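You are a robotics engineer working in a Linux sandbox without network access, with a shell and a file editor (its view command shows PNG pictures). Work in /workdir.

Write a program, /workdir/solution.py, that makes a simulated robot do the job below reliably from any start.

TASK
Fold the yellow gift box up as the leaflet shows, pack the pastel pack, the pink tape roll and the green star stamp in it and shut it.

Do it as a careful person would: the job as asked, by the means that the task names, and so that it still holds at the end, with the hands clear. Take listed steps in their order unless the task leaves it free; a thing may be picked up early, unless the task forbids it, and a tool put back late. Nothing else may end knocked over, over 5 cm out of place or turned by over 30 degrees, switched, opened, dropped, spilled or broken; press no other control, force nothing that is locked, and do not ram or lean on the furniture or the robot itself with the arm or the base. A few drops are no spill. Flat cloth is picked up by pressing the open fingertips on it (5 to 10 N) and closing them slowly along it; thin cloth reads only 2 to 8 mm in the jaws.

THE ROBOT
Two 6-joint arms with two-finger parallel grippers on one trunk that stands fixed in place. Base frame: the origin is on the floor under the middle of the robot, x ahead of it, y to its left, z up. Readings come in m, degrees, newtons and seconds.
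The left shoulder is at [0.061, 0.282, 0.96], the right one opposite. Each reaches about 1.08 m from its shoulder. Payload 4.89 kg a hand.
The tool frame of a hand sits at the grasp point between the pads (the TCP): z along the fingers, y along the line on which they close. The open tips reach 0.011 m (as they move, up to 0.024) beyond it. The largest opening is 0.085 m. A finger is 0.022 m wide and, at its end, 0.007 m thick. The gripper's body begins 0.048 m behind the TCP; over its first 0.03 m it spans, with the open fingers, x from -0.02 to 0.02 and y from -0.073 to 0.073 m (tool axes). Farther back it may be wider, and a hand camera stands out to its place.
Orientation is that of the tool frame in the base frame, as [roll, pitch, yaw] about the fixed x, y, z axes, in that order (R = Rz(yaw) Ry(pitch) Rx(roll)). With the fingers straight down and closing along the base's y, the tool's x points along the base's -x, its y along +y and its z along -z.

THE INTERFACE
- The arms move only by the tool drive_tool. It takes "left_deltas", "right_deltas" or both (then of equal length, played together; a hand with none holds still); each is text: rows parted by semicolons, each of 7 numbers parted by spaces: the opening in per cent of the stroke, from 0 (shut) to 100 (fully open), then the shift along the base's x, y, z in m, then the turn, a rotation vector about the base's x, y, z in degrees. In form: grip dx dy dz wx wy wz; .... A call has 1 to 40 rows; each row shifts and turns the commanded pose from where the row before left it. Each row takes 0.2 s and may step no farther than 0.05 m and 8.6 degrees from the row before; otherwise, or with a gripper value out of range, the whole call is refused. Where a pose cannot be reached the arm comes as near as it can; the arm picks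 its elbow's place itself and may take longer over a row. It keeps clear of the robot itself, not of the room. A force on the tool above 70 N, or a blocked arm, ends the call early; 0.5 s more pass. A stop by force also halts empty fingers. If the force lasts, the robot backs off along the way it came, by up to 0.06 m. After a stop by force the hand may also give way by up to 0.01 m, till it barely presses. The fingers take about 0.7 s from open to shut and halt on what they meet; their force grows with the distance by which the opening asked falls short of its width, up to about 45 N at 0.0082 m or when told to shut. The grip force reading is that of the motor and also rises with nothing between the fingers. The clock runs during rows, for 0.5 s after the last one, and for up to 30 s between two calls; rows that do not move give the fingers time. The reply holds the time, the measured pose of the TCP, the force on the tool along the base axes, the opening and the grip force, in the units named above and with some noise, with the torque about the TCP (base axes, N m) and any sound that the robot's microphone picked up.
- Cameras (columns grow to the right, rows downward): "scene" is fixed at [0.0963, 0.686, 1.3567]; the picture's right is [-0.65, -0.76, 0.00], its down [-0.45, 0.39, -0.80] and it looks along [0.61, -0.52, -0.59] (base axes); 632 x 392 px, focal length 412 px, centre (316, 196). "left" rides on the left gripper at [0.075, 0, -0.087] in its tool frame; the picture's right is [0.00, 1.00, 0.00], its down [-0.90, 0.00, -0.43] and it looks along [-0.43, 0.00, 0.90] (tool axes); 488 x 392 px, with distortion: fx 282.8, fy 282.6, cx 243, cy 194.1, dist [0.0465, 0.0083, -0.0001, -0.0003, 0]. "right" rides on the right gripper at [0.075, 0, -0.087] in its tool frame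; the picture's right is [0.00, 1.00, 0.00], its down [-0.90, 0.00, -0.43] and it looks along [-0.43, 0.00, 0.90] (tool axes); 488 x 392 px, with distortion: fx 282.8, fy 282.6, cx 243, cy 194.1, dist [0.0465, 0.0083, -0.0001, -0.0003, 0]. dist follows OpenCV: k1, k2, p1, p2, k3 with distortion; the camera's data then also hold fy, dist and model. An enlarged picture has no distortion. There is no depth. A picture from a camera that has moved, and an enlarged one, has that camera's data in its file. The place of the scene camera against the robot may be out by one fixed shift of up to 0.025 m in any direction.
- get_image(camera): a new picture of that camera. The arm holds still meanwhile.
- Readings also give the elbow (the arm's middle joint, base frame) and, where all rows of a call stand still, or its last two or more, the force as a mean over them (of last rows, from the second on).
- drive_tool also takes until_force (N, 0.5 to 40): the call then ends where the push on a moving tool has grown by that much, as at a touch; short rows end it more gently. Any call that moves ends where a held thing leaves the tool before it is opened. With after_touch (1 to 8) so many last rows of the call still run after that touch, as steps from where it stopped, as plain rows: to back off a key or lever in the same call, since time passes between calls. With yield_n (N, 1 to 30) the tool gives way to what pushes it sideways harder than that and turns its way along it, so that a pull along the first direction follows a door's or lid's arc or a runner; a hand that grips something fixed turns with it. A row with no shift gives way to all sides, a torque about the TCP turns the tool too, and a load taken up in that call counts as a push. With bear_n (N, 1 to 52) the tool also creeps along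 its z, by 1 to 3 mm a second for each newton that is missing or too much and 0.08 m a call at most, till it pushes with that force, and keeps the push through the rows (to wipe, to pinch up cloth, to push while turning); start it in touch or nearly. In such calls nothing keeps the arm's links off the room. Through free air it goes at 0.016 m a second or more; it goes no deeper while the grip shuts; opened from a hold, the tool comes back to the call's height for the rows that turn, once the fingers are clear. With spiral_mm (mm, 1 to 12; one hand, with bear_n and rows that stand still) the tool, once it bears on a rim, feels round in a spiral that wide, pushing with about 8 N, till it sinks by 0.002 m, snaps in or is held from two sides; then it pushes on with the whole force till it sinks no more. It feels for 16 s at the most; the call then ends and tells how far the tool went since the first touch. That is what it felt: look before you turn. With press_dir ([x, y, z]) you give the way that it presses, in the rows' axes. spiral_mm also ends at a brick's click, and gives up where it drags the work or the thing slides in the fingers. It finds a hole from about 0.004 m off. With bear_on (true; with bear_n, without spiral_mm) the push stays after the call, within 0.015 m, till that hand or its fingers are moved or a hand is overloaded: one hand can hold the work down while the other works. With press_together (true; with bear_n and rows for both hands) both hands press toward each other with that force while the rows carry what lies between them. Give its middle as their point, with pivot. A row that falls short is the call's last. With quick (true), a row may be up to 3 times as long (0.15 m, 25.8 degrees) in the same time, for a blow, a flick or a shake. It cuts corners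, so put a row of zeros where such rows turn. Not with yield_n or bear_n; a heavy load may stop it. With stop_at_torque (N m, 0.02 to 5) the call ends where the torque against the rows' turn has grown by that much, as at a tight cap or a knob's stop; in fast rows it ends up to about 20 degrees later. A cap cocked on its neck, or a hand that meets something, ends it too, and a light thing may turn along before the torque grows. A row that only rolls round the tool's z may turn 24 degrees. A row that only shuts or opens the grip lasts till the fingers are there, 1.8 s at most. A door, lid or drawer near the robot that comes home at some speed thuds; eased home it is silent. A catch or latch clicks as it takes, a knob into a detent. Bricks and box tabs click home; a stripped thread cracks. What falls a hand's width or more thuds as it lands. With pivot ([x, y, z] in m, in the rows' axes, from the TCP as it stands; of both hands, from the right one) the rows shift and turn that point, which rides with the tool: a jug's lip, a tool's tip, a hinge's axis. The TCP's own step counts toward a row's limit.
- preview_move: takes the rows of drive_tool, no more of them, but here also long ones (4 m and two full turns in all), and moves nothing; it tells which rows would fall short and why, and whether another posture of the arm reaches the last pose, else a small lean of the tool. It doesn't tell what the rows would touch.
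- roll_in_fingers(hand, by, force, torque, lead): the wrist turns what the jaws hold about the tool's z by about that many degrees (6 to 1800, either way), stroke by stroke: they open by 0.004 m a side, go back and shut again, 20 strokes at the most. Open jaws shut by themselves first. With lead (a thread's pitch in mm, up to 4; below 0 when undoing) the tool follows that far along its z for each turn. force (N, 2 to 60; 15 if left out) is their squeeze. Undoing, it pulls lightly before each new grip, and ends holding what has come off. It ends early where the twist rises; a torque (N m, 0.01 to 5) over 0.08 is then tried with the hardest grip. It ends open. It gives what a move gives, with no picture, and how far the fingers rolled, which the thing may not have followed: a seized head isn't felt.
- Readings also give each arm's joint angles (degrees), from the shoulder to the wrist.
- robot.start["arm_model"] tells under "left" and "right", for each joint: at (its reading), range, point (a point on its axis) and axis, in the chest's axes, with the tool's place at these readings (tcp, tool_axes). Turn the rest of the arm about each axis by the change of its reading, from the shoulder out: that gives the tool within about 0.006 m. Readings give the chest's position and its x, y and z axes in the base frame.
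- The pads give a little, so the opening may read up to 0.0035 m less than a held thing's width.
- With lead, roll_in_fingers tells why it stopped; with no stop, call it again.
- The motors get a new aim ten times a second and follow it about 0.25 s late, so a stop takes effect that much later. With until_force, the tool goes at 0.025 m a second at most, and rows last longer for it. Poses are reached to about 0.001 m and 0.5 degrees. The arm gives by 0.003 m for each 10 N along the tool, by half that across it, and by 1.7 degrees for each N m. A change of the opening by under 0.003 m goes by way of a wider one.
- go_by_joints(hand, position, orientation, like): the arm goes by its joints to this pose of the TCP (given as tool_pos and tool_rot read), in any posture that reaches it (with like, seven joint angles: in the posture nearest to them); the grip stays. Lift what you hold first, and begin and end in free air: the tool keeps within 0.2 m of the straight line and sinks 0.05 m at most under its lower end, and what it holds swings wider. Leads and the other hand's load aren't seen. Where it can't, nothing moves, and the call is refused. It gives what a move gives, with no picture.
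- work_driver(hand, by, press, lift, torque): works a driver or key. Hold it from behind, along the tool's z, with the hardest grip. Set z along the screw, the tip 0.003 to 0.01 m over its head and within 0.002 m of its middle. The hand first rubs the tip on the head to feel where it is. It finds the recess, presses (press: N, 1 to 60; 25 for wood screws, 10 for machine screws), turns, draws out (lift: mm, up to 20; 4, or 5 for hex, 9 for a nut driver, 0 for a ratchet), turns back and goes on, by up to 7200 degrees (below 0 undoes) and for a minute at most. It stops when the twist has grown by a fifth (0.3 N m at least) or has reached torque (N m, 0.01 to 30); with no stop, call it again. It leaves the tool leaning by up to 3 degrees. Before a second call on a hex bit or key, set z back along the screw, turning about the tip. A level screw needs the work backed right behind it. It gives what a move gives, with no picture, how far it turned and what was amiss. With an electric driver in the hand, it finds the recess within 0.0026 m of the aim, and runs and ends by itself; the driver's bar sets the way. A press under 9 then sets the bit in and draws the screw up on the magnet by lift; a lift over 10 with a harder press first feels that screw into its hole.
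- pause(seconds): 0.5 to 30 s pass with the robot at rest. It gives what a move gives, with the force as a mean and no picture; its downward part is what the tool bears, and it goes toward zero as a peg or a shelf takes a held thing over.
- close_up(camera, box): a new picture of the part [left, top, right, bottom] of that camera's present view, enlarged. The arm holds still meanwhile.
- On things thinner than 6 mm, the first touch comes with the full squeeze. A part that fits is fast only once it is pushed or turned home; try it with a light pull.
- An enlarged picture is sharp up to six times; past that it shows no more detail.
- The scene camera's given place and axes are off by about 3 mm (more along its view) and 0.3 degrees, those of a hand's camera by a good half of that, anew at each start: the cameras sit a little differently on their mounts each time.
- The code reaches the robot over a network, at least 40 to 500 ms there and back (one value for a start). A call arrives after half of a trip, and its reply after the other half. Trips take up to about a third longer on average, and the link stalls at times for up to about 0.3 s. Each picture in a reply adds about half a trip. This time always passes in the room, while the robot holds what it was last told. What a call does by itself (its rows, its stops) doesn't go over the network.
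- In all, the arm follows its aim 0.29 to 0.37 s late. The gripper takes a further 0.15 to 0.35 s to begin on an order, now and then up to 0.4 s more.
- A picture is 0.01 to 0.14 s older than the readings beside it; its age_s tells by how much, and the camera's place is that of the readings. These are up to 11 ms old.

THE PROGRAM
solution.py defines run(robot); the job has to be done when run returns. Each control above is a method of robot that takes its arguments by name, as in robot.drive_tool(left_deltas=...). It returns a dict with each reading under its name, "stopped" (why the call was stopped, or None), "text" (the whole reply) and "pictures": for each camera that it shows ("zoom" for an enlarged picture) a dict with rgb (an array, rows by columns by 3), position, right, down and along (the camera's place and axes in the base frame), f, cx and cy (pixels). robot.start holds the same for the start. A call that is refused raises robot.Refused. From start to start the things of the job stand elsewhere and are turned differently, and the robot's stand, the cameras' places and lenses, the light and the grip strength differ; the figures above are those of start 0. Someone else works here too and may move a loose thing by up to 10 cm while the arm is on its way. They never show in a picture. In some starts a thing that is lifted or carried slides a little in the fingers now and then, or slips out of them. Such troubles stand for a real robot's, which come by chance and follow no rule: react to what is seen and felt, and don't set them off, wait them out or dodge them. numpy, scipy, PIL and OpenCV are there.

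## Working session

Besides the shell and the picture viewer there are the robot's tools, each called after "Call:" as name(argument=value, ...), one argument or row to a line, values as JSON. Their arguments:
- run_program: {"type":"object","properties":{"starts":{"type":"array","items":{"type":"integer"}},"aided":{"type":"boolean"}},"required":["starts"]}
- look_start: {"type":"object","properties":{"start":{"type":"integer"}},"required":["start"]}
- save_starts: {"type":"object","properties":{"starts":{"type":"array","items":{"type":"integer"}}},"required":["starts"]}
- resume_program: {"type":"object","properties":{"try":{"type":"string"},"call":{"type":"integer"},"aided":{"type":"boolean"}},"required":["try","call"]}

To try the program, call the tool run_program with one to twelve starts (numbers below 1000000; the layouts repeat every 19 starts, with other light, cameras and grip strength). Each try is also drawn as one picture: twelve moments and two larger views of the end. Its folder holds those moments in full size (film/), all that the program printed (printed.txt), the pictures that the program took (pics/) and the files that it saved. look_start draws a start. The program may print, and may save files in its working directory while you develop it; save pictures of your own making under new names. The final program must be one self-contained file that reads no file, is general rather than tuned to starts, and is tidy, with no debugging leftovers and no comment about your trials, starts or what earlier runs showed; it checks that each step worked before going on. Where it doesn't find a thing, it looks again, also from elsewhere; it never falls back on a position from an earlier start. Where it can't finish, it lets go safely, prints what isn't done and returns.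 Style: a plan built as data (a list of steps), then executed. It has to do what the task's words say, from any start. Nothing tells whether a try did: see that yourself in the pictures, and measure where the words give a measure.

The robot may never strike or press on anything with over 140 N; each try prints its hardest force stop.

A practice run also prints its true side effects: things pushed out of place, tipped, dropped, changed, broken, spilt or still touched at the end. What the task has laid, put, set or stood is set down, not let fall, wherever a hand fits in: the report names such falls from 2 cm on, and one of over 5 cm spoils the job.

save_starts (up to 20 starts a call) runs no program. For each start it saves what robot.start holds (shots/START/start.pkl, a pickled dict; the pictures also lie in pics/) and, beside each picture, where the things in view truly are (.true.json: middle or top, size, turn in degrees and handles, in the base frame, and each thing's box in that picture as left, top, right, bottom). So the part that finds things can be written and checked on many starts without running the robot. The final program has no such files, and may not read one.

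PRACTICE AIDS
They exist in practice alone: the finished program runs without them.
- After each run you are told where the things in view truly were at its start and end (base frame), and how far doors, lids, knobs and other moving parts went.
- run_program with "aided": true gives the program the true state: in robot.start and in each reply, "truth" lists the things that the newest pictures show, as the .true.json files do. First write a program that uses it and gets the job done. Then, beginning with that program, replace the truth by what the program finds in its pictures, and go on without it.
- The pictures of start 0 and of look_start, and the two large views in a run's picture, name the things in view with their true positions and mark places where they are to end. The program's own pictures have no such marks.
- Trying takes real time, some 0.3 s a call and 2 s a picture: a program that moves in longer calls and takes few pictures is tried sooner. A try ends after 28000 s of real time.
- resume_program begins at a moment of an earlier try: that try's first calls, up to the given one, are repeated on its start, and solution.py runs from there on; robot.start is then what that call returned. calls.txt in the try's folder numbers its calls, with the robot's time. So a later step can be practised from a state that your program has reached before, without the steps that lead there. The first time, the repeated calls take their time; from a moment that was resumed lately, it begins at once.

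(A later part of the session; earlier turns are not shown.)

View /workdir/runs/038_start0/film.png

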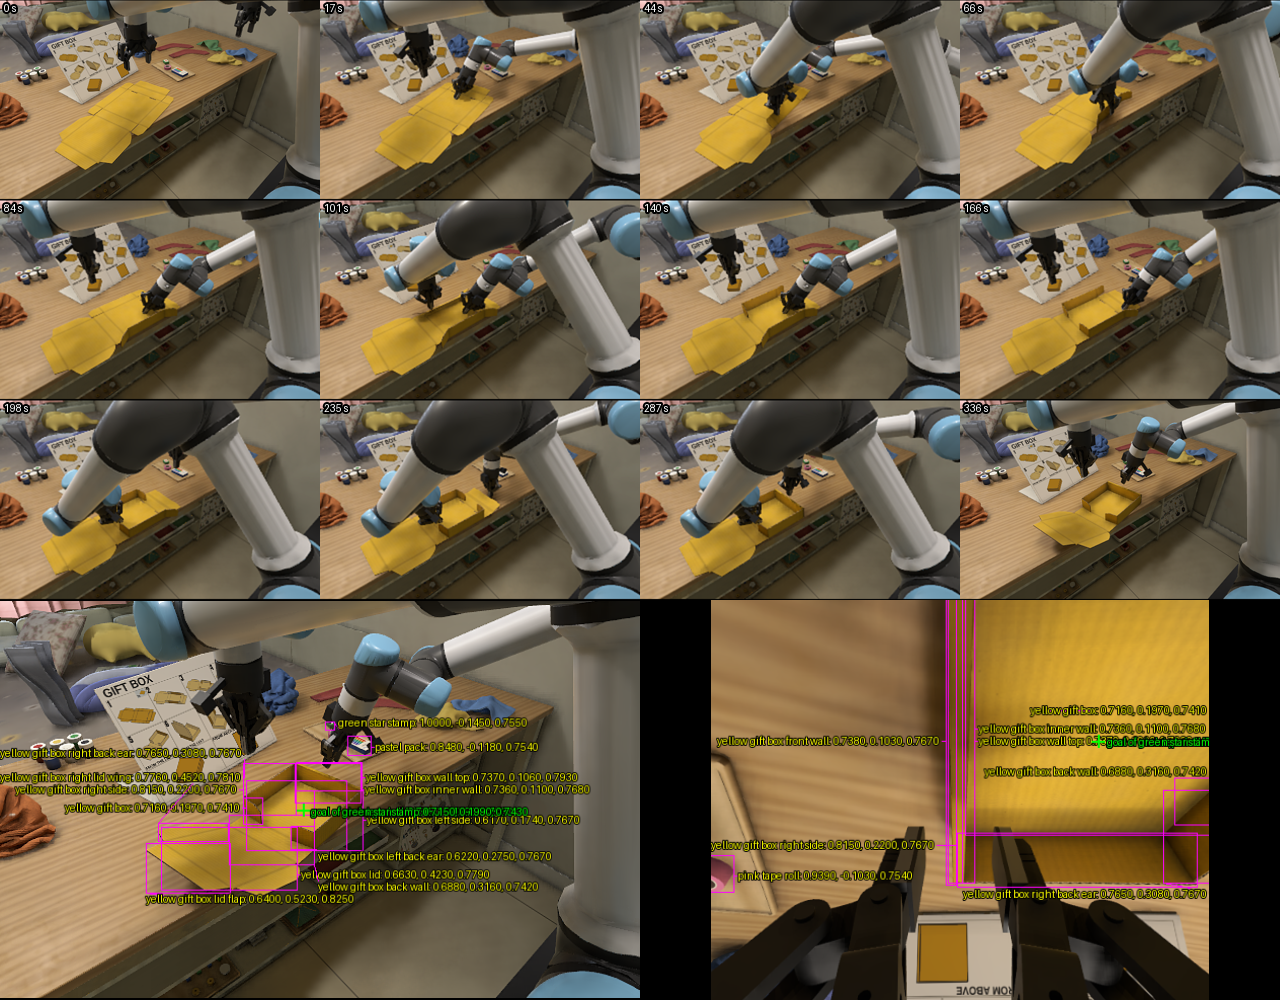

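```bash
cd /workdir && ls && cat src/a_core.py src/c_job.py
```

```text
__pycache__
b.py
bak
dev.py
dry.py
ex
it.py
iv.py
kin.py
last.sh
lib.py
mk.sh
mont.py
pics
rect.py
runs
shots
solution.py
src
start0
tmp
vt.py
"""Fold a roll-end gift box from its flat blank, pack three things in it and shut it.

Lengths are in mm and angles in degrees, except at the robot's interface.
The box frame lies on the table under the middle of the base panel: u runs
across the box (away from the robot), v from the front wall to the lid, z up.
"""
import re
from collections import namedtuple

import cv2
import numpy as np
from scipy.optimize import least_squares
from scipy.spatial.transform import Rotation

HANDS = ("left", "right")


class Trouble(Exception):
    """A step did not have the effect that it should have."""


def require(condition, trouble):
    if not condition:
        raise Trouble(trouble)


# ---------------------------------------------------------------- geometry

def vec(*parts):
    return np.array(parts, float)


U, V, UP = vec(1, 0, 0), vec(0, 1, 0), vec(0, 0, 1)


def unit(a):
    return np.asarray(a, float) / np.linalg.norm(a)


def sin(deg):
    return np.sin(np.radians(deg))


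def cos(deg):
    return np.cos(np.radians(deg))


def turn(axis, deg):
    return Rotation.from_rotvec(unit(axis) * np.radians(deg)).as_matrix()


def rotvec(matrix):
    return np.degrees(Rotation.from_matrix(matrix).as_rotvec())


def aim(fingers, camera_side):
    """Tool axes with z along `fingers` and x as near to `camera_side` as can be."""
    z = unit(fingers)
    x = unit(camera_side - z * (camera_side @ z))
    return np.column_stack([x, np.cross(z, x), z])


def leaning(toward, deg):
    """Direction of the fingers when the wrist leans by `deg` toward a level direction."""
    return -UP * cos(deg) - unit(toward) * sin(deg)


def sweep(start, end, step):
    """Values from just after `start` up to `end`, at most `step` apart."""
    return np.linspace(start, end, max(1, int(np.ceil(abs(end - start) / step))) + 1)[1:]


# ---------------------------------------------------------------- the hands

STROKE = 85.0
PAD_HALF_WIDTH, PAD_THICK, FINGER_THICK = 11.0, 6.5, 13.0

# A pose of the TCP, the opening there (None: as it is) and the longest row on the way to it.
Way = namedtuple("Way", "pos rot gap step", defaults=(None, 45.0))


def tip_depth(gap):
    """How far the fingertips reach beyond the TCP at this opening."""
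    return 24 + 57 * (np.sqrt(1 - (gap / 114 - 0.103) ** 2) - 0.9947)


class Frame:
    """A level frame on the table."""

    def __init__(self, origin, yaw):
        self.origin, self.yaw = np.array(origin, float), float(yaw)
        self.axes = turn(UP, yaw)

    def to_base(self, point):
        return self.origin + np.asarray(point, float) @ self.axes.T

    def from_base(self, point):
        return (point - self.origin) @ self.axes

    def way(self, point, rot, gap=0.0, spot=(0, 0), step=45.0):
        """The waypoint that puts a spot (tool x, y) of the fingertips' end on a point of this frame."""
        rot = self.axes @ rot
        return Way(self.to_base(point) - rot @ vec(*spot, tip_depth(gap)), rot, gap, step)


class Arms:
    """Turns waypoints into the rows of drive_tool and keeps track of the commanded poses."""

    def __init__(self, robot):
        self.robot, self.reading, self.clicks = robot, robot.start, 0
        self.command = {hand: Way(*self.pose(hand), self.opening(hand)) for hand in HANDS}

    def pose(self, hand):
        return (1000 * vec(*self.reading[hand + "_tool_pos"]),
                Rotation.from_euler("xyz", self.reading[hand + "_tool_rot"], degrees=True).as_matrix())

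    def opening(self, hand):
        return float(np.clip(1000 * self.reading[hand + "_gripper_width"], 0, STROKE))

    def force(self, hand):
        return vec(*self.reading[hand + "_contact_force"])

    def tip(self, hand, spot=(0, 0)):
        pos, rot = self.pose(hand)
        return pos + rot @ vec(*spot, tip_depth(self.opening(hand)))

    def shifted(self, hand, by=(0, 0, 0), gap=None, step=45.0):
        """The commanded pose, shifted along the base's axes."""
        return Way(self.command[hand].pos + by, self.command[hand].rot, gap, step)

    def _poses(self, hand, ways):
        last, poses = self.command[hand], []
        for way in ways:
            gap = last.gap if way.gap is None else way.gap
            shift, twist = way.pos - last.pos, rotvec(way.rot @ last.rot.T)
            roll = np.linalg.norm(np.cross(twist, last.rot[:, 2])) < 1e-3 and np.linalg.norm(shift) < 1e-3
            count = max(1, int(np.ceil(max(np.linalg.norm(shift) / way.step,
                                           np.linalg.norm(twist) / (22 if roll else 8.3)))))
            for part in np.arange(1, count + 1) / count:
                rot = Rotation.from_rotvec(np.radians(twist * part)).as_matrix() @ last.rot
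                poses.append(Way(last.pos + shift * part, rot, gap))
            last = poses[-1]
        return poses

    def _rows(self, hand, poses):
        chain = [self.command[hand], *poses]
        self.command[hand] = chain[-1]
        return "; ".join("%.1f %.5f %.5f %.5f %.3f %.3f %.3f"
                         % (100 * b.gap / STROKE, *(b.pos - a.pos) / 1000, *rotvec(b.rot @ a.rot.T))
                         for a, b in zip(chain, chain[1:]))

    def move(self, ways, carrying=False, **options):
        """Play the waypoints of one or both hands; tells whether a touch or a lost load ended the move."""
        while any(ways.values()):
            poses = {hand: self._poses(hand, hand_ways) for hand, hand_ways in ways.items() if hand_ways}
            done = min(40, max(map(len, poses.values())))
            rows = {hand + "_deltas": self._rows(hand, (path + path[-1:] * done)[:done]) for hand, path in poses.items()}
            self.reading = self.robot.drive_tool(**rows, **options)
            self.clicks += "".join(re.findall(r"heard:.*", self.reading["text"])).count("click")
            stopped, fell_short = self.reading["stopped"], "out of reach" in self.reading["text"]
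            if stopped or fell_short:
                for hand in poses:
                    self.command[hand] = Way(*self.pose(hand), self.command[hand].gap)
                require(not fell_short, "a hand fell short of its pose")
                let_go = "left the tool" in stopped
                if (carrying and let_go) or ("until_force" in options and not let_go):
                    return True
                require(let_go, stopped)
                row = re.search(r"row (\d+)", self.reading["text"])
                done = int(row.group(1)) - 1 if row else done - 1
            ways = {hand: path[done:] for hand, path in poses.items()}
        return False


# ---------------------------------------------------------------- the state of the job, looking and holding

SHOULDERS = {"left": vec(60, 420, 0), "right": vec(60, -420, 0)}
OTHER = {"left": "right", "right": "left"}
UPRIGHT = aim(-UP, -U)
CLEAR = 110
GIVE = vec(0.3, 0.3, 0.48)  # mm that the arm gives for each newton
TIP_CORNERS = [vec(a * x, b * y, -back) for a in (-1, 1) for b in (-1, 1) for x, y, back in (
    (PAD_HALF_WIDTH, PAD_THICK, 0), (PAD_HALF_WIDTH, PAD_THICK, 24), (8, FINGER_THICK, 7), (8, FINGER_THICK, 24))]

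# Places of the fingertips over the box from which a hand's camera sees it, each with the camera's side of the hand.
VIEWS = {"left": [((0, 150, 230), V), ((-40, 170, 240), -U), ((0, 190, 240), -V)],
         "right": [((-60, -190, 200), -V), ((-90, -150, 220), -U)]}

# Where and how shut fingers press the card to the table. `toward` is the way that the wrist leans (None: homeward).
Hold = namedtuple("Hold", "hand point toward lean", defaults=(None, 30))


class Job:
    """What is known of the box and the things, and the moves that many steps share."""

    def __init__(self, robot):
        self.robot, self.arms = robot, Arms(robot)
        self.box, self.first_place = None, None
        self.angles = dict.fromkeys(PANELS, 0.0)
        self.mounts = {hand: np.zeros(6) for hand in HANDS}
        self.holding = {}
        self.things = {}

    def move(self, options=None, **ways):
        for hand in ways:
            self.holding.pop(hand, None)
        return self.arms.move(ways, **(options or {}))

    def rise(self, hand, height=CLEAR):
        """The waypoint straight above the hand with its tips at least this high."""
        command = self.arms.command[hand]
        low = self.box.from_base(command.pos + command.rot[:, 2] * tip_depth(command.gap))[2]
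        return self.arms.shifted(hand, UP * max(0, height - low))

    def homeward(self, hand, point):
        """The level direction from a point of the box to this arm's shoulder, in the box frame."""
        way = self.box.from_base(SHOULDERS[hand]) - vec(*point[:2], 0)
        return unit(vec(*way[:2], 0))

    def felt(self, hand):
        return self.arms.force(hand) @ self.box.axes

    def against(self, point, outside, rot, step=45):
        """The waypoint at which the shut fingers, with their end over `point`, touch a panel's outer face."""
        reach = max(-(rot @ corner) @ outside for corner in TIP_CORNERS)
        return self.box.way(point + outside * (AXIS + reach), rot, step=step)

    def picture(self, hand):
        return Picture(self.robot.get_image(camera=hand)["pictures"][hand], self.mounts[hand])

    def go_to_view(self, hand, point, camera_side):
        way = self.box.way(point, aim(-UP, camera_side))
        if np.linalg.norm(way.pos - self.arms.command[hand].pos) > 15:
            self.move(**{hand: [self.rise(hand, 200 if self.angles["back wall"] and hand == "left" else CLEAR), way]})

    def look(self, hand="left", creases=()):
        """Find the box again and read the angles of some creases. Only the left camera is exact enough to move its frame."""
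        loose = {name: 3 for name, angle in self.angles.items() if angle}
        for view in VIEWS[hand]:
            self.go_to_view(hand, *view)
            picture = self.picture(hand)
            fit, anew = (fit_box([picture], guess, self.angles, loose)
                         for guess in (self.box, search_box(picture, self.angles, self.box)))
            if anew.matched > 1.2 * fit.matched:
                fit = anew
            if fit.share > 0.5 and fit.matched > 50:
                if hand == "left" or apart(fit.frame, self.box) > 12:
                    self.box = fit.frame
                for name in creases:
                    self.angles[name] = read_crease(picture, fit.frame, {**fit.angles, name: self.angles[name]}, name)
                return
        raise Trouble("the box is not to be seen")

    def calibrate(self):
        """Find how the left camera sits on its hand, from views of the held blank from three sides."""
        pictures = []
        for view in VIEWS["left"]:
            self.go_to_view("left", *view)
            pictures.append(self.picture("left"))
        fit = fit_box(pictures, self.box, self.angles, mount=np.zeros(6))
        require(fit.share > 0.7, "the views of the blank do not agree")
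        self.box, self.mounts["left"] = fit.frame, fit.mount

    def firm(self, hand, force):
        """Make the table push on the holding hand with this force."""
        for _ in range(3):
            missing = force - self.felt(hand)
            if np.linalg.norm(missing) < 5:
                break
            self.arms.move({hand: [self.arms.shifted(hand, self.box.axes @ (-missing * GIVE), step=6)] * 3})

    def hold(self, hold, force, push=0 * U):
        """Have the box held down, braced against a coming push; the other hand's camera sees that it is still in place."""
        hand, other = hold.hand, OTHER[hold.hand]
        while self.holding.get(hand) is not hold:
            self.go_to_view(other, *VIEWS[other][0])
            home = self.homeward(hand, hold.point)
            toward = home if hold.toward is None else unit(hold.toward)
            rot = aim(leaning(toward, hold.lean), np.cross(UP, toward))
            spot, aimed_at = (0, -PAD_THICK * np.sign(rot[2, 1])), self.box
            at = lambda z, step=45, aside=0: aimed_at.way(vec(*hold.point, z) + aside, rot, spot=spot, step=step)
            self.move(**{hand: [self.rise(hand), at(CLEAR)]})
            self.look(other)
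            if apart(self.box, aimed_at) > 12:
                continue
            aside = home * 0.085 * force - push * GIVE
            self.move(**{hand: [at(14), at(0, 5)] + [at(CARD - force * GIVE[2], 6, aside)] * 3})
            require(self.felt(hand)[2] > force / 3, "the holding hand did not meet the card")
            self.holding[hand] = hold
            if self.first_place is None:
                self.box = Frame((*self.box.origin[:2], self.arms.tip(hand, spot)[2]), self.box.yaw)
        self.firm(hand, UP * force + push)

    def let_go(self):
        """Open what pinches, and draw both hands back along their fingers and up."""
        for hand in HANDS:
            pinching = self.arms.opening(hand) > self.arms.command[hand].gap + 1.5
            gap = min(STROKE, self.arms.opening(hand) + 16) if pinching else None
            try:
                self.move(**{hand: [self.arms.shifted(hand, gap=gap)] * 4})
                self.move(**{hand: [self.arms.shifted(hand, -60 * self.arms.command[hand].rot[:, 2], step=15)]})
                if self.box:
                    self.move(**{hand: [self.rise(hand)]})
            except (Trouble, self.robot.Refused) as trouble:
                print(f"The {hand} hand could not draw back all the way: {trouble}")


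def apart(one, other):
    """How far the corners of the base panel lie apart in two frames, at the most."""
    return np.linalg.norm((one.origin - other.origin)[:2]) + 140 * abs(sin(one.yaw - other.yaw))
```

```bash
cd /workdir && cat src/d_fold.py src/f_plan.py
```

```text
# ---------------------------------------------------------------- folding the tray of the box

NEAR_SIDE_HOLD = Hold("right", (15, -45), vec(-0.45, -0.9, 0))
FAR_SIDE_HOLD = Hold("right", (-20, -45))
FRONT_WALL_HOLD = Hold("right", (-55, -130), vec(-0.4, -0.9, 0), 35)
BACK_HOLD = Hold("left", (0, 65), V)
FLOOR_HOLD = Hold("right", (-10, -20), None, 20)
SIDES = {-1: "near", 1: "far"}


def find_blank(job):
    """Find the flat blank roughly in any picture, then from above."""
    arms, guess = job.arms, Frame((750, 170, 740), 0)
    for place in (None, (620, 200, 1080), (700, 0, 1100), (700, 380, 1100)):
        if place:
            job.move(left=[Way(vec(*place), UPRIGHT, 0)])
        for camera in ("left", "scene"):
            picture = Picture(job.robot.get_image(camera=camera)["pictures"][camera])
            fit = fit_box([picture], search_box(picture, job.angles, guess), job.angles, height_doubt=20)
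            if fit.share > 0.6 and fit.matched > 100:
                job.box = fit.frame
                job.move(**{hand: [arms.shifted(hand, gap=0)] for hand in HANDS})
                return
    raise Trouble("the blank is not to be seen")


def measure_blank(job):
    job.hold(NEAR_SIDE_HOLD, 40, U * 7)
    job.calibrate()
    job.first_place = job.box


def crank(job, hand, hinge, out, length, rot, to=40, dwell=0):
    """Lift a flat flap: the fingertip presses on its edge and carries it round by friction.

    It ends on the table again, just outside the edge, which the crease now keeps in the air.
    """
    force, spot = 14, (-PAD_HALF_WIDTH * np.sign(out @ rot[:, 0]), 0)
    at = lambda radius, z, step=45: job.box.way(hinge + out * radius + UP * z, rot, spot=spot, step=step)
    arc = lambda radius, angle: at(radius * cos(angle), AXIS + radius * sin(angle))
    radius = length - force * GIVE[0] - 2
    job.move(**{hand: [job.rise(hand), at(length + 7, CLEAR), at(length + 7, 10)]
                + [at(length + 7, -2.5, 5)] * 2 + [at(radius, -2.5, 4)] * 3})
    for _ in range(4):
        missing = force - job.felt(hand) @ out
        if missing < 1.5:
            break
        radius -= missing * GIVE[0] + 1
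        job.move(**{hand: [at(radius, -2.5, 4)] * 3})
    require(job.felt(hand) @ out > force / 2, "the fingertip did not meet the flap's edge")
    moved = (job.box.from_base(job.arms.tip(hand, spot)) - hinge) @ out - length
    job.box = Frame(job.box.to_base(out * moved), job.box.yaw)
    job.move(**{hand: [arc(radius - moved, angle) for angle in [*sweep(0, to, 300 / length), *[to] * (2 + 5 * dwell)]]})
    job.move(**{hand: [arc(length + 8, to + 2), arc(length + 14, to / 2), at(length + 8, 2)]})


def raise_side(job, side):
    """Raise a side wall and bend it over so far that it springs back to upright."""
    out, length, peak, spot = U * side, 51, 158, (PAD_HALF_WIDTH * side, 0)
    job.hold(FAR_SIDE_HOLD if side > 0 else NEAR_SIDE_HOLD, 40, -7 * out)

    def behind(angle, step=45):
        along, outside = out * cos(angle) + UP * sin(angle), out * sin(angle) - UP * cos(angle)
        point = vec(101.5 * side, 68, AXIS) + outside * AXIS
        if angle < 90:
            point += along * length - UP * 9 - out * np.interp(angle, (35, 80), (6, 0))
        else:
            point += along * (length - 9)
        return job.box.way(point, UPRIGHT, spot=spot, step=step)

    outside = lambda z: job.box.way(vec((101.5 + length + 8) * side, 68, z), UPRIGHT, spot=spot)
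    if job.angles[SIDES[side] + " side"] < 7:
        crank(job, "left", vec(101.5 * side, 25 if side < 0 else 0, 0), out, length, UPRIGHT)
    else:
        job.move(left=[job.rise("left"), outside(CLEAR), outside(20)])
    job.move(left=[outside(2), behind(11, 5)] + [behind(angle) for angle in sweep(11, peak, 8)])
    job.robot.pause(seconds=6)
    back = [behind(angle) for angle in sweep(peak, 79, 8)]
    job.move(left=back + [back[-1]._replace(pos=back[-1].pos + job.box.axes @ out * 8)])
    job.angles.update({SIDES[side] + " front ear": -30, SIDES[side] + " back ear": -30})


def slide_box(job, hand, grip, rot, route):
    """Slide the box, pinched at `grip`, through these frames."""
    job.move(**{hand: [frame.way(grip, rot, job.arms.opening(hand), step=15)._replace(gap=0) for frame in route]})
    job.box = route[-1]


def draw_near(job):
    """Pinch the near side and slide the box square, nearer and to the left, where both hands can get round it."""
    x, y, z = job.first_place.origin
    grip, rot, target = vec(-102, 30, 22), aim(-UP, V), Frame((min(x - 45, 715), max(y + 40, 180), z), 0)
    job.go_to_view("right", *VIEWS["right"][0])
    job.look()
    job.move(left=[job.box.way(grip + UP * 80, rot, 40), job.box.way(grip, rot, 40, step=25)])
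    job.move(left=[job.arms.shifted("left", gap=0)])
    require(1 < job.arms.opening("left") < 6, "the fingers missed the side wall")
    slide_box(job, "left", grip, rot, [Frame(job.box.to_base(V * 25), job.box.yaw), target])
    job.move(left=[job.arms.shifted("left", gap=30)])
    job.move(left=[job.rise("left")])
    job.look()
    require(apart(job.box, target) < 35, "the box did not come along")


def fold_ear(job, side, end):
    """Swing an ear in round its upright crease. side: -1 near, 1 far; end: -1 front, 1 back."""
    if end > 0:
        hold, rot, peak = FAR_SIDE_HOLD, UPRIGHT, 146
    elif side > 0:
        hold, rot, peak = FRONT_WALL_HOLD, aim(-UP, V), 142
    else:
        toward = job.homeward("right", (-100, -100))
        hold, rot, peak = BACK_HOLD, aim(leaning(toward, 10), toward), 142
    job.hold(hold, 18)
    hand, ways = OTHER[hold.hand], []
    for angle in [-52, *sweep(-52, peak, 14)]:
        along = V * end * cos(angle) - U * side * sin(angle)
        outside = U * side * cos(angle) + V * end * sin(angle)
        height = np.interp(angle, (-20, 90, 130), (16, 30, 20))
        ways.append(job.against(vec(102.5 * side, 93.5 * end, height) + along * 38, outside, rot))
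    above = lambda way: way._replace(pos=way.pos + UP * 60)
    job.move(**{hand: [job.rise(hand, 82), above(ways[0])] + ways + ways[-1:] * 18})
    job.move(**{hand: ways[-2:-8:-1] + [above(ways[-7])]})
    if end < 0:  # Bending the ears leans the side out, so it is pushed upright again.
        at = lambda u, z, step=45: job.against(vec(u * side, -60, z), U * side, rot, step)
        job.move(**{hand: [at(118, 80), at(118, 38)] + [at(99, 38, 5)] * 3 + [at(112, 38, 5), at(112, 80)]})


ACROSS = aim(leaning(-U, 20), -U)


def raise_front(job):
    """Raise the front wall against the ears, and crease its top by pushing the inner wall on over them."""
    job.hold(BACK_HOLD, 38, V * -7)
    if job.angles["front wall"] < 7:
        crank(job, "right", vec(0, -147.5, 0), -V, 56.5, aim(-UP, -V), to=45, dwell=1)
    else:
        job.move(right=[job.rise("right"), job.box.way((0, -226, CLEAR), ACROSS)])
    job.move(right=[job.box.way((0, v, z), ACROSS, step=step) for v, z, step in (
        (-226, 4, 45), (-208, 4, 6), (-202, 16, 6), (-190, 36, 8), (-165, 64, 12), (-140, 80, 12), (-118, 86, 12))])
    ways = []
    for angle in sweep(0, 112, 8):
        wall = np.interp(angle, (30, 80), (93, 87))
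        along, outside = UP * cos(angle) + V * sin(angle), UP * sin(angle) - V * cos(angle)
        hinge = vec(0, -96.5 - 51 * cos(wall), AXIS + 51 * sin(wall) + np.interp(angle, (90, 112), (0, 2.5)))
        ways.append(job.against(hinge + along * 42, outside, turn(U, min(angle / 4, 15)) @ ACROSS))
    job.move(right=ways)
    job.robot.pause(seconds=4)
    job.move(right=[job.arms.shifted("right", job.box.axes @ vec(0, -30, 45), step=15),
                    job.arms.shifted("right", job.box.axes @ vec(0, -80, 70))])


def roll_inner_wall(job):
    """Roll the inner wall down over the ears between the fingers, and press its tabs into their slots."""
    def straddle(v, z, tilt, gap, step=45):
        return job.box.way((0, v, z), turn(U, tilt) @ ACROSS, gap, (PAD_HALF_WIDTH, -gap / 2), step)

    job.hold(BACK_HOLD, 38, V * -7)
    wall, clicks = -98.5, job.arms.clicks
    job.move(right=[straddle(-185, 100, 50, 85)] * 3
             + [straddle(-145, 45, 50, 85, 20), straddle(-135, 36, 50, 85, 10), straddle(wall, 45, 50, 85, 8)])
    job.move(right=[straddle(wall, z, tilt, gap, 4) for z, tilt, gap in (
        (45, 50, 46), (44, 30, 46), (38, 12, 46), (26, 8, 42), (18, 0, 36), (12, -6, 32)) for _ in range(2)])
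    for tilt in (-4, 9, -5, 9, -5, 9, -5):  # The tabs drag on the floor; rocking the pinch walks them home.
        gap = np.clip(job.arms.opening("right") - 6, 10, 24)
        job.move(right=[straddle(wall + 0.5, 12, tilt, gap, 4)._replace(gap=0)] * 6)
        if tilt < 0 and job.arms.opening("right") < 11.5:
            break
    require(6 < job.arms.opening("right") < 14, "the inner wall did not come down")
    job.move(right=[straddle(wall + 0.5, 11, -12, 10, 4)._replace(gap=0)] * 3)
    job.move(right=[job.arms.shifted("right", gap=30)] * 3)
    at = lambda z, step=45: job.box.way((0, -88.5, z), aim(leaning(-U, 10), -U), step=step)
    job.move(right=[job.rise("right", 75)] + [at(75)] * 3 + [at(60)] + [at(43, 3)] * 3 + [at(75)])
    require(job.arms.clicks >= clicks + 2, "the tabs did not click home")


FRONT_GRIP = vec(0, -93, 18)


def pinch_front(job):
    job.move(right=[job.rise("right", 75)] + [job.box.way(FRONT_GRIP + UP * 57, ACROSS, 35)] * 3
             + [job.box.way(FRONT_GRIP, ACROSS, 35, step=20)]
             + [job.box.way(FRONT_GRIP, ACROSS, 12)._replace(gap=0)] * 2)
    job.move(right=[job.arms.shifted("right")])
    require(6 < job.arms.opening("right") < 15, "the fingers missed the front wall")


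def turn_box(job):
    """Pinch the front wall and turn the lid toward the left arm; the pinch stays to hold the box."""
    x, y, z = job.box.origin
    target = Frame((x, min(y, max(job.first_place.origin[1] - 68, 180)), z), 13)
    pinch_front(job)
    job.go_to_view("left", *VIEWS["left"][0])
    slide_box(job, "right", FRONT_GRIP, ACROSS, [Frame(job.box.origin + (target.origin - job.box.origin) * part,
                                                       job.box.yaw + (target.yaw - job.box.yaw) * part)
                                                 for part in sweep(0, 1, 0.125)])
    job.look()
    require(apart(job.box, target) < 35, "the box did not come along")


# ---------------------------------------------------------------- folding the lid

def lid_frame(wall, lid):
    """The lid's hinge, the direction along the lid and the normal of its inner face."""
    slope = wall + lid
    return (vec(0, 96.5 + 51 * cos(wall), AXIS + 51 * sin(wall)),
            V * cos(slope) + UP * sin(slope), UP * cos(slope) - V * sin(slope))


def from_behind(lean):
    return aim(leaning(V, lean), -U)


def raise_back(job):
    """Tip the box to get a finger under the lid's end, and sweep lid and back wall up. They stay a third up."""
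    polar = lambda radius, angle: vec(0, 96.5 + radius * cos(angle), AXIS + radius * sin(angle))
    if job.arms.opening("right") < 6 or job.arms.command["right"].gap:
        pinch_front(job)
    level = job.arms.command["right"]
    edge, tilt = job.box.to_base(vec(0, -98, 0)), turn(job.box.axes @ U, 9)
    job.move(left=[job.box.way((0, 410, 200), from_behind(55)), job.box.way((0, 410, 16), from_behind(55))])
    job.move(right=[Way(edge + tilt @ (level.pos - edge), tilt @ level.rot, 0, 3)])
    job.move(left=[job.box.way((0, 356, 16), from_behind(55), step=15)])
    job.move(right=[level._replace(step=3)])
    ways = [job.box.way(polar(np.interp(angle, (10, 100), (258, 240)), angle),
                        from_behind(np.interp(angle, (40, 100), (55, 35))), step=30) for angle in sweep(4, 104, 7)]
    job.move(left=ways + ways[-1:] * 20)
    job.move(left=ways[:8:-1] + [job.box.way(polar(310, 68), from_behind(40), step=15)])
    job.move(right=[job.arms.shifted("right", gap=30)] * 3 + [job.rise("right", 90)._replace(gap=30)])


def fold_wing(job, side):
    """Pinch a wing and roll it in, then squeeze it down on the lid so far that it springs back to upright."""
    job.hold(FLOOR_HOLD, 40)
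    hinge, along, inward = lid_frame(33, 4)

    def at(angle, outward, off, gap, height, tilt=0.15, step=45):
        """The hand along the crease, rolled by `angle`, its fingertips `outward` and `off` the rolled plane."""
        out, normal = U * side * cos(angle) + inward * sin(angle), inward * cos(angle) - U * side * sin(angle)
        point = hinge + U * side * 97 + along * height + out * (outward + tilt * (height - 146)) + normal * off
        return job.box.way(point, aim(-along - tilt * out, -side * out), gap, step=step)

    pinching = lambda angle: at(angle, 26, 0, 3, 148)._replace(gap=0)
    flat = lambda outward, off, gap, height, step=45: at(0, outward, off, gap, height, 0.25, step)
    if job.angles[SIDES[side] + " wing"] < 45:
        job.move(left=[job.rise("left", 230), at(0, 26, 60, 85, 200), at(0, 26, 0, 85, 185)])
        job.move(left=[at(0, 26, 0, 85, 148, step=15), pinching(0)])
        job.move(left=[pinching(0)])
        require(1 < job.arms.opening("left") < 6, "the fingers missed the wing")
        job.move(left=[pinching(angle) for angle in [*sweep(0, 128, 8), *[128] * 4, *sweep(128, 72, 8)]])
        job.move(left=[at(72, 26, 0, 30, 148)] * 3 + [at(72, 60, 0, 30, 152), flat(46, 9, 36, 150)])
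    else:
        job.move(left=[job.rise("left", 230), flat(46, 80, 36, 150), flat(46, 9, 36, 150)])
    job.move(left=[flat(46, 9, 36, 144), flat(-8, 9, 36, 144, 8)])
    job.move(left=[flat(-8, 4, 9, 144, 2)] * 4)
    job.robot.pause(seconds=4)
    job.move(left=[flat(-8, 9, 36, 144, 2)] * 3 + [flat(35, 9, 36, 144, 15), flat(35, 70, 36, 150)])


def fold_tuck_flap(job):
    """Pinch the tuck flap and bend it over; the lid sinks a little meanwhile."""
    def at(angle, gap, depth, wall=33, step=45):
        hinge, along, inward = lid_frame(wall, 3)
        out = along * cos(angle) + inward * sin(angle)
        return job.box.way(hinge + along * 182.7 + out * depth, aim(-out, -U), gap, step=step)

    pinching = lambda angle, wall: at(angle, 3, 12, wall)._replace(gap=0)
    job.hold(FLOOR_HOLD, 40)
    job.move(left=[job.rise("left", 230), job.box.way((0, 380, 240), from_behind(50), 85), at(0, 85, 90), at(0, 85, 60)])
    job.move(left=[at(0, 85, 12, step=15), pinching(0, 33)])
    job.move(left=[pinching(0, 33)])
    require(1 < job.arms.opening("left") < 6, "the fingers missed the tuck flap")
    job.move(left=[pinching(angle, np.interp(angle, (40, 135), (33, 18))) for angle in sweep(0, 135, 8)])
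    job.robot.pause(seconds=4)
    job.move(left=[pinching(angle, np.interp(angle, (81, 135), (36, 18))) for angle in sweep(135, 81, 8)])
    job.move(left=[at(81, 25, 12, 36)] * 3 + [at(81, 25, 90, 36)])
    job.angles["back wall"] = 26


def shut_lid(job):
    """Push the lid over from behind. The right fingers, on the front wall, hold the box and guide the flap inside."""
    def on_wall_top(lean, z, step=45):
        return job.box.way((0, -97.5 - (z < 0), 53.7 + z), aim(leaning(-V, lean), -V), step=step)

    def on_lid(wall, lid, reach, step=25):
        hinge, along, inward = lid_frame(wall, lid)
        return job.against(hinge + along * reach, -inward, from_behind(np.interp(wall + lid, (60, 110, 170), (55, 42, 40))), step)

    behind = lambda v, z, step=45: job.box.way((0, v, z), from_behind(55), step=step)
    job.move(right=[job.rise("right", 90)] + [on_wall_top(30, 40)] * 3)
    job.look()
    job.move(right=[on_wall_top(30, 8)] + [on_wall_top(30, -14, 3)] * 3)
    require(job.felt("right")[2] > 12, "the fingers missed the top of the front wall")
    job.move(left=[behind(380, 230), behind(380, 28), behind(290, 28, 25)])
    job.move(left=[on_lid(wall, np.interp(wall, (20, 92), (0, 10)), np.interp(wall, (20, 92), (152, 172)))
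                   for wall in sweep(13, 92, 7)] + [on_lid(92, 10, 65)])
    jammed = job.move({"until_force": 12}, left=[on_lid(92, lid, np.interp(lid, (10, 30, 50, 69), (65, 70, 78, 85)), 10)
                                                 for lid in (20, 30, 40, 50, 60, 69)])
    require(not jammed, "a wing caught on a side wall")
    job.move(right=[on_wall_top(lean, -14, 3) for lean in (24, 18, 12, 6, 0)])
    job.move({"until_force": 22}, left=[on_lid(92, lid, 85, 4) for lid in (75, 80, 85, 90, 94)])
    job.robot.pause(seconds=2)
    require(job.box.from_base(job.arms.tip("left"))[2] < 57, "the lid did not go down")
    job.move(right=[job.rise("right")], left=[job.rise("left")])


# ---------------------------------------------------------------- the plan

# `creases` gives the angles that a step should leave, each as (least, expected, most); `camera` checks them.
Step = namedtuple("Step", "name action arguments creases camera tries", defaults=((), {}, "left", 3))

PLAN = [
    Step("find the blank", find_blank),
    Step("measure the blank", measure_blank),
    Step("raise the near side", raise_side, (-1,), {"near side": (82, 90, 104)}),
    Step("draw the box near", draw_near),
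    Step("raise the far side", raise_side, (1,), {"far side": (82, 90, 104)}),
    Step("fold the far back ear in", fold_ear, (1, 1), {"far back ear": (60, 85, 125)}),
    Step("fold the near back ear in", fold_ear, (-1, 1), {"near back ear": (60, 85, 125)}),
    Step("fold the far front ear in", fold_ear, (1, -1), {"far front ear": (60, 85, 125)}),
    Step("fold the near front ear in", fold_ear, (-1, -1), {"near front ear": (60, 85, 125)}, "right"),
    Step("raise the front wall", raise_front, (), {"front wall": (30, 55, 100), "wall top": (20, 55, 100)}, "right"),
    Step("roll the inner wall over", roll_inner_wall, (),
         {"front wall": (80, 89, 100), "wall top": (70, 88, 110), "inner wall": (70, 92, 110)}, "right"),
    Step("turn the box", turn_box),
    Step("raise the back wall and the lid", raise_back, (), {"back wall": (22, 32, 44), "lid": (-6, 4, 14)}),
    Step("fold the near wing in", fold_wing, (-1,), {"near wing": (84, 90, 115)}),
    Step("fold the far wing in", fold_wing, (1,), {"far wing": (84, 90, 115)}),
    Step("fold the tuck flap in", fold_tuck_flap, (), {"tuck flap": (60, 78, 100)}),
    Step("pack the pastel pack", pack, (PACK, (10, 44)), tries=6),
    Step("pack the pink tape roll", pack, (TAPE, (-42, -24)), tries=6),
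    Step("pack the green star stamp", pack, (STAMP, (14, -24)), tries=6),
    Step("shut the lid", shut_lid, (), {"back wall": (80, 88, 100), "lid": (80, 92, 100)}),
]


def carry_out(job, step):
    """Do a step and see that it has left its creases as it should."""
    step.action(job, *step.arguments)
    if step.creases:
        job.angles.update({name: expected for name, (_, expected, _) in step.creases.items()})
        job.look(step.camera, step.creases)
        for name, (least, _, most) in step.creases.items():
            require(least <= job.angles[name] <= most, f"the {name} stands at {job.angles[name]:.0f} degrees")


def run(robot):
    job = Job(robot)
    for number, step in enumerate(PLAN):
        for _ in range(step.tries):
            try:
                carry_out(job, step)
                break
            except (Trouble, robot.Refused) as trouble:
                print(f"Trouble in '{step.name}': {trouble}")
                job.let_go()
        else:
            print("Not done:", "; ".join(left.name for left in PLAN[number:]))
            return
    print("The box is folded, packed and shut.")
```

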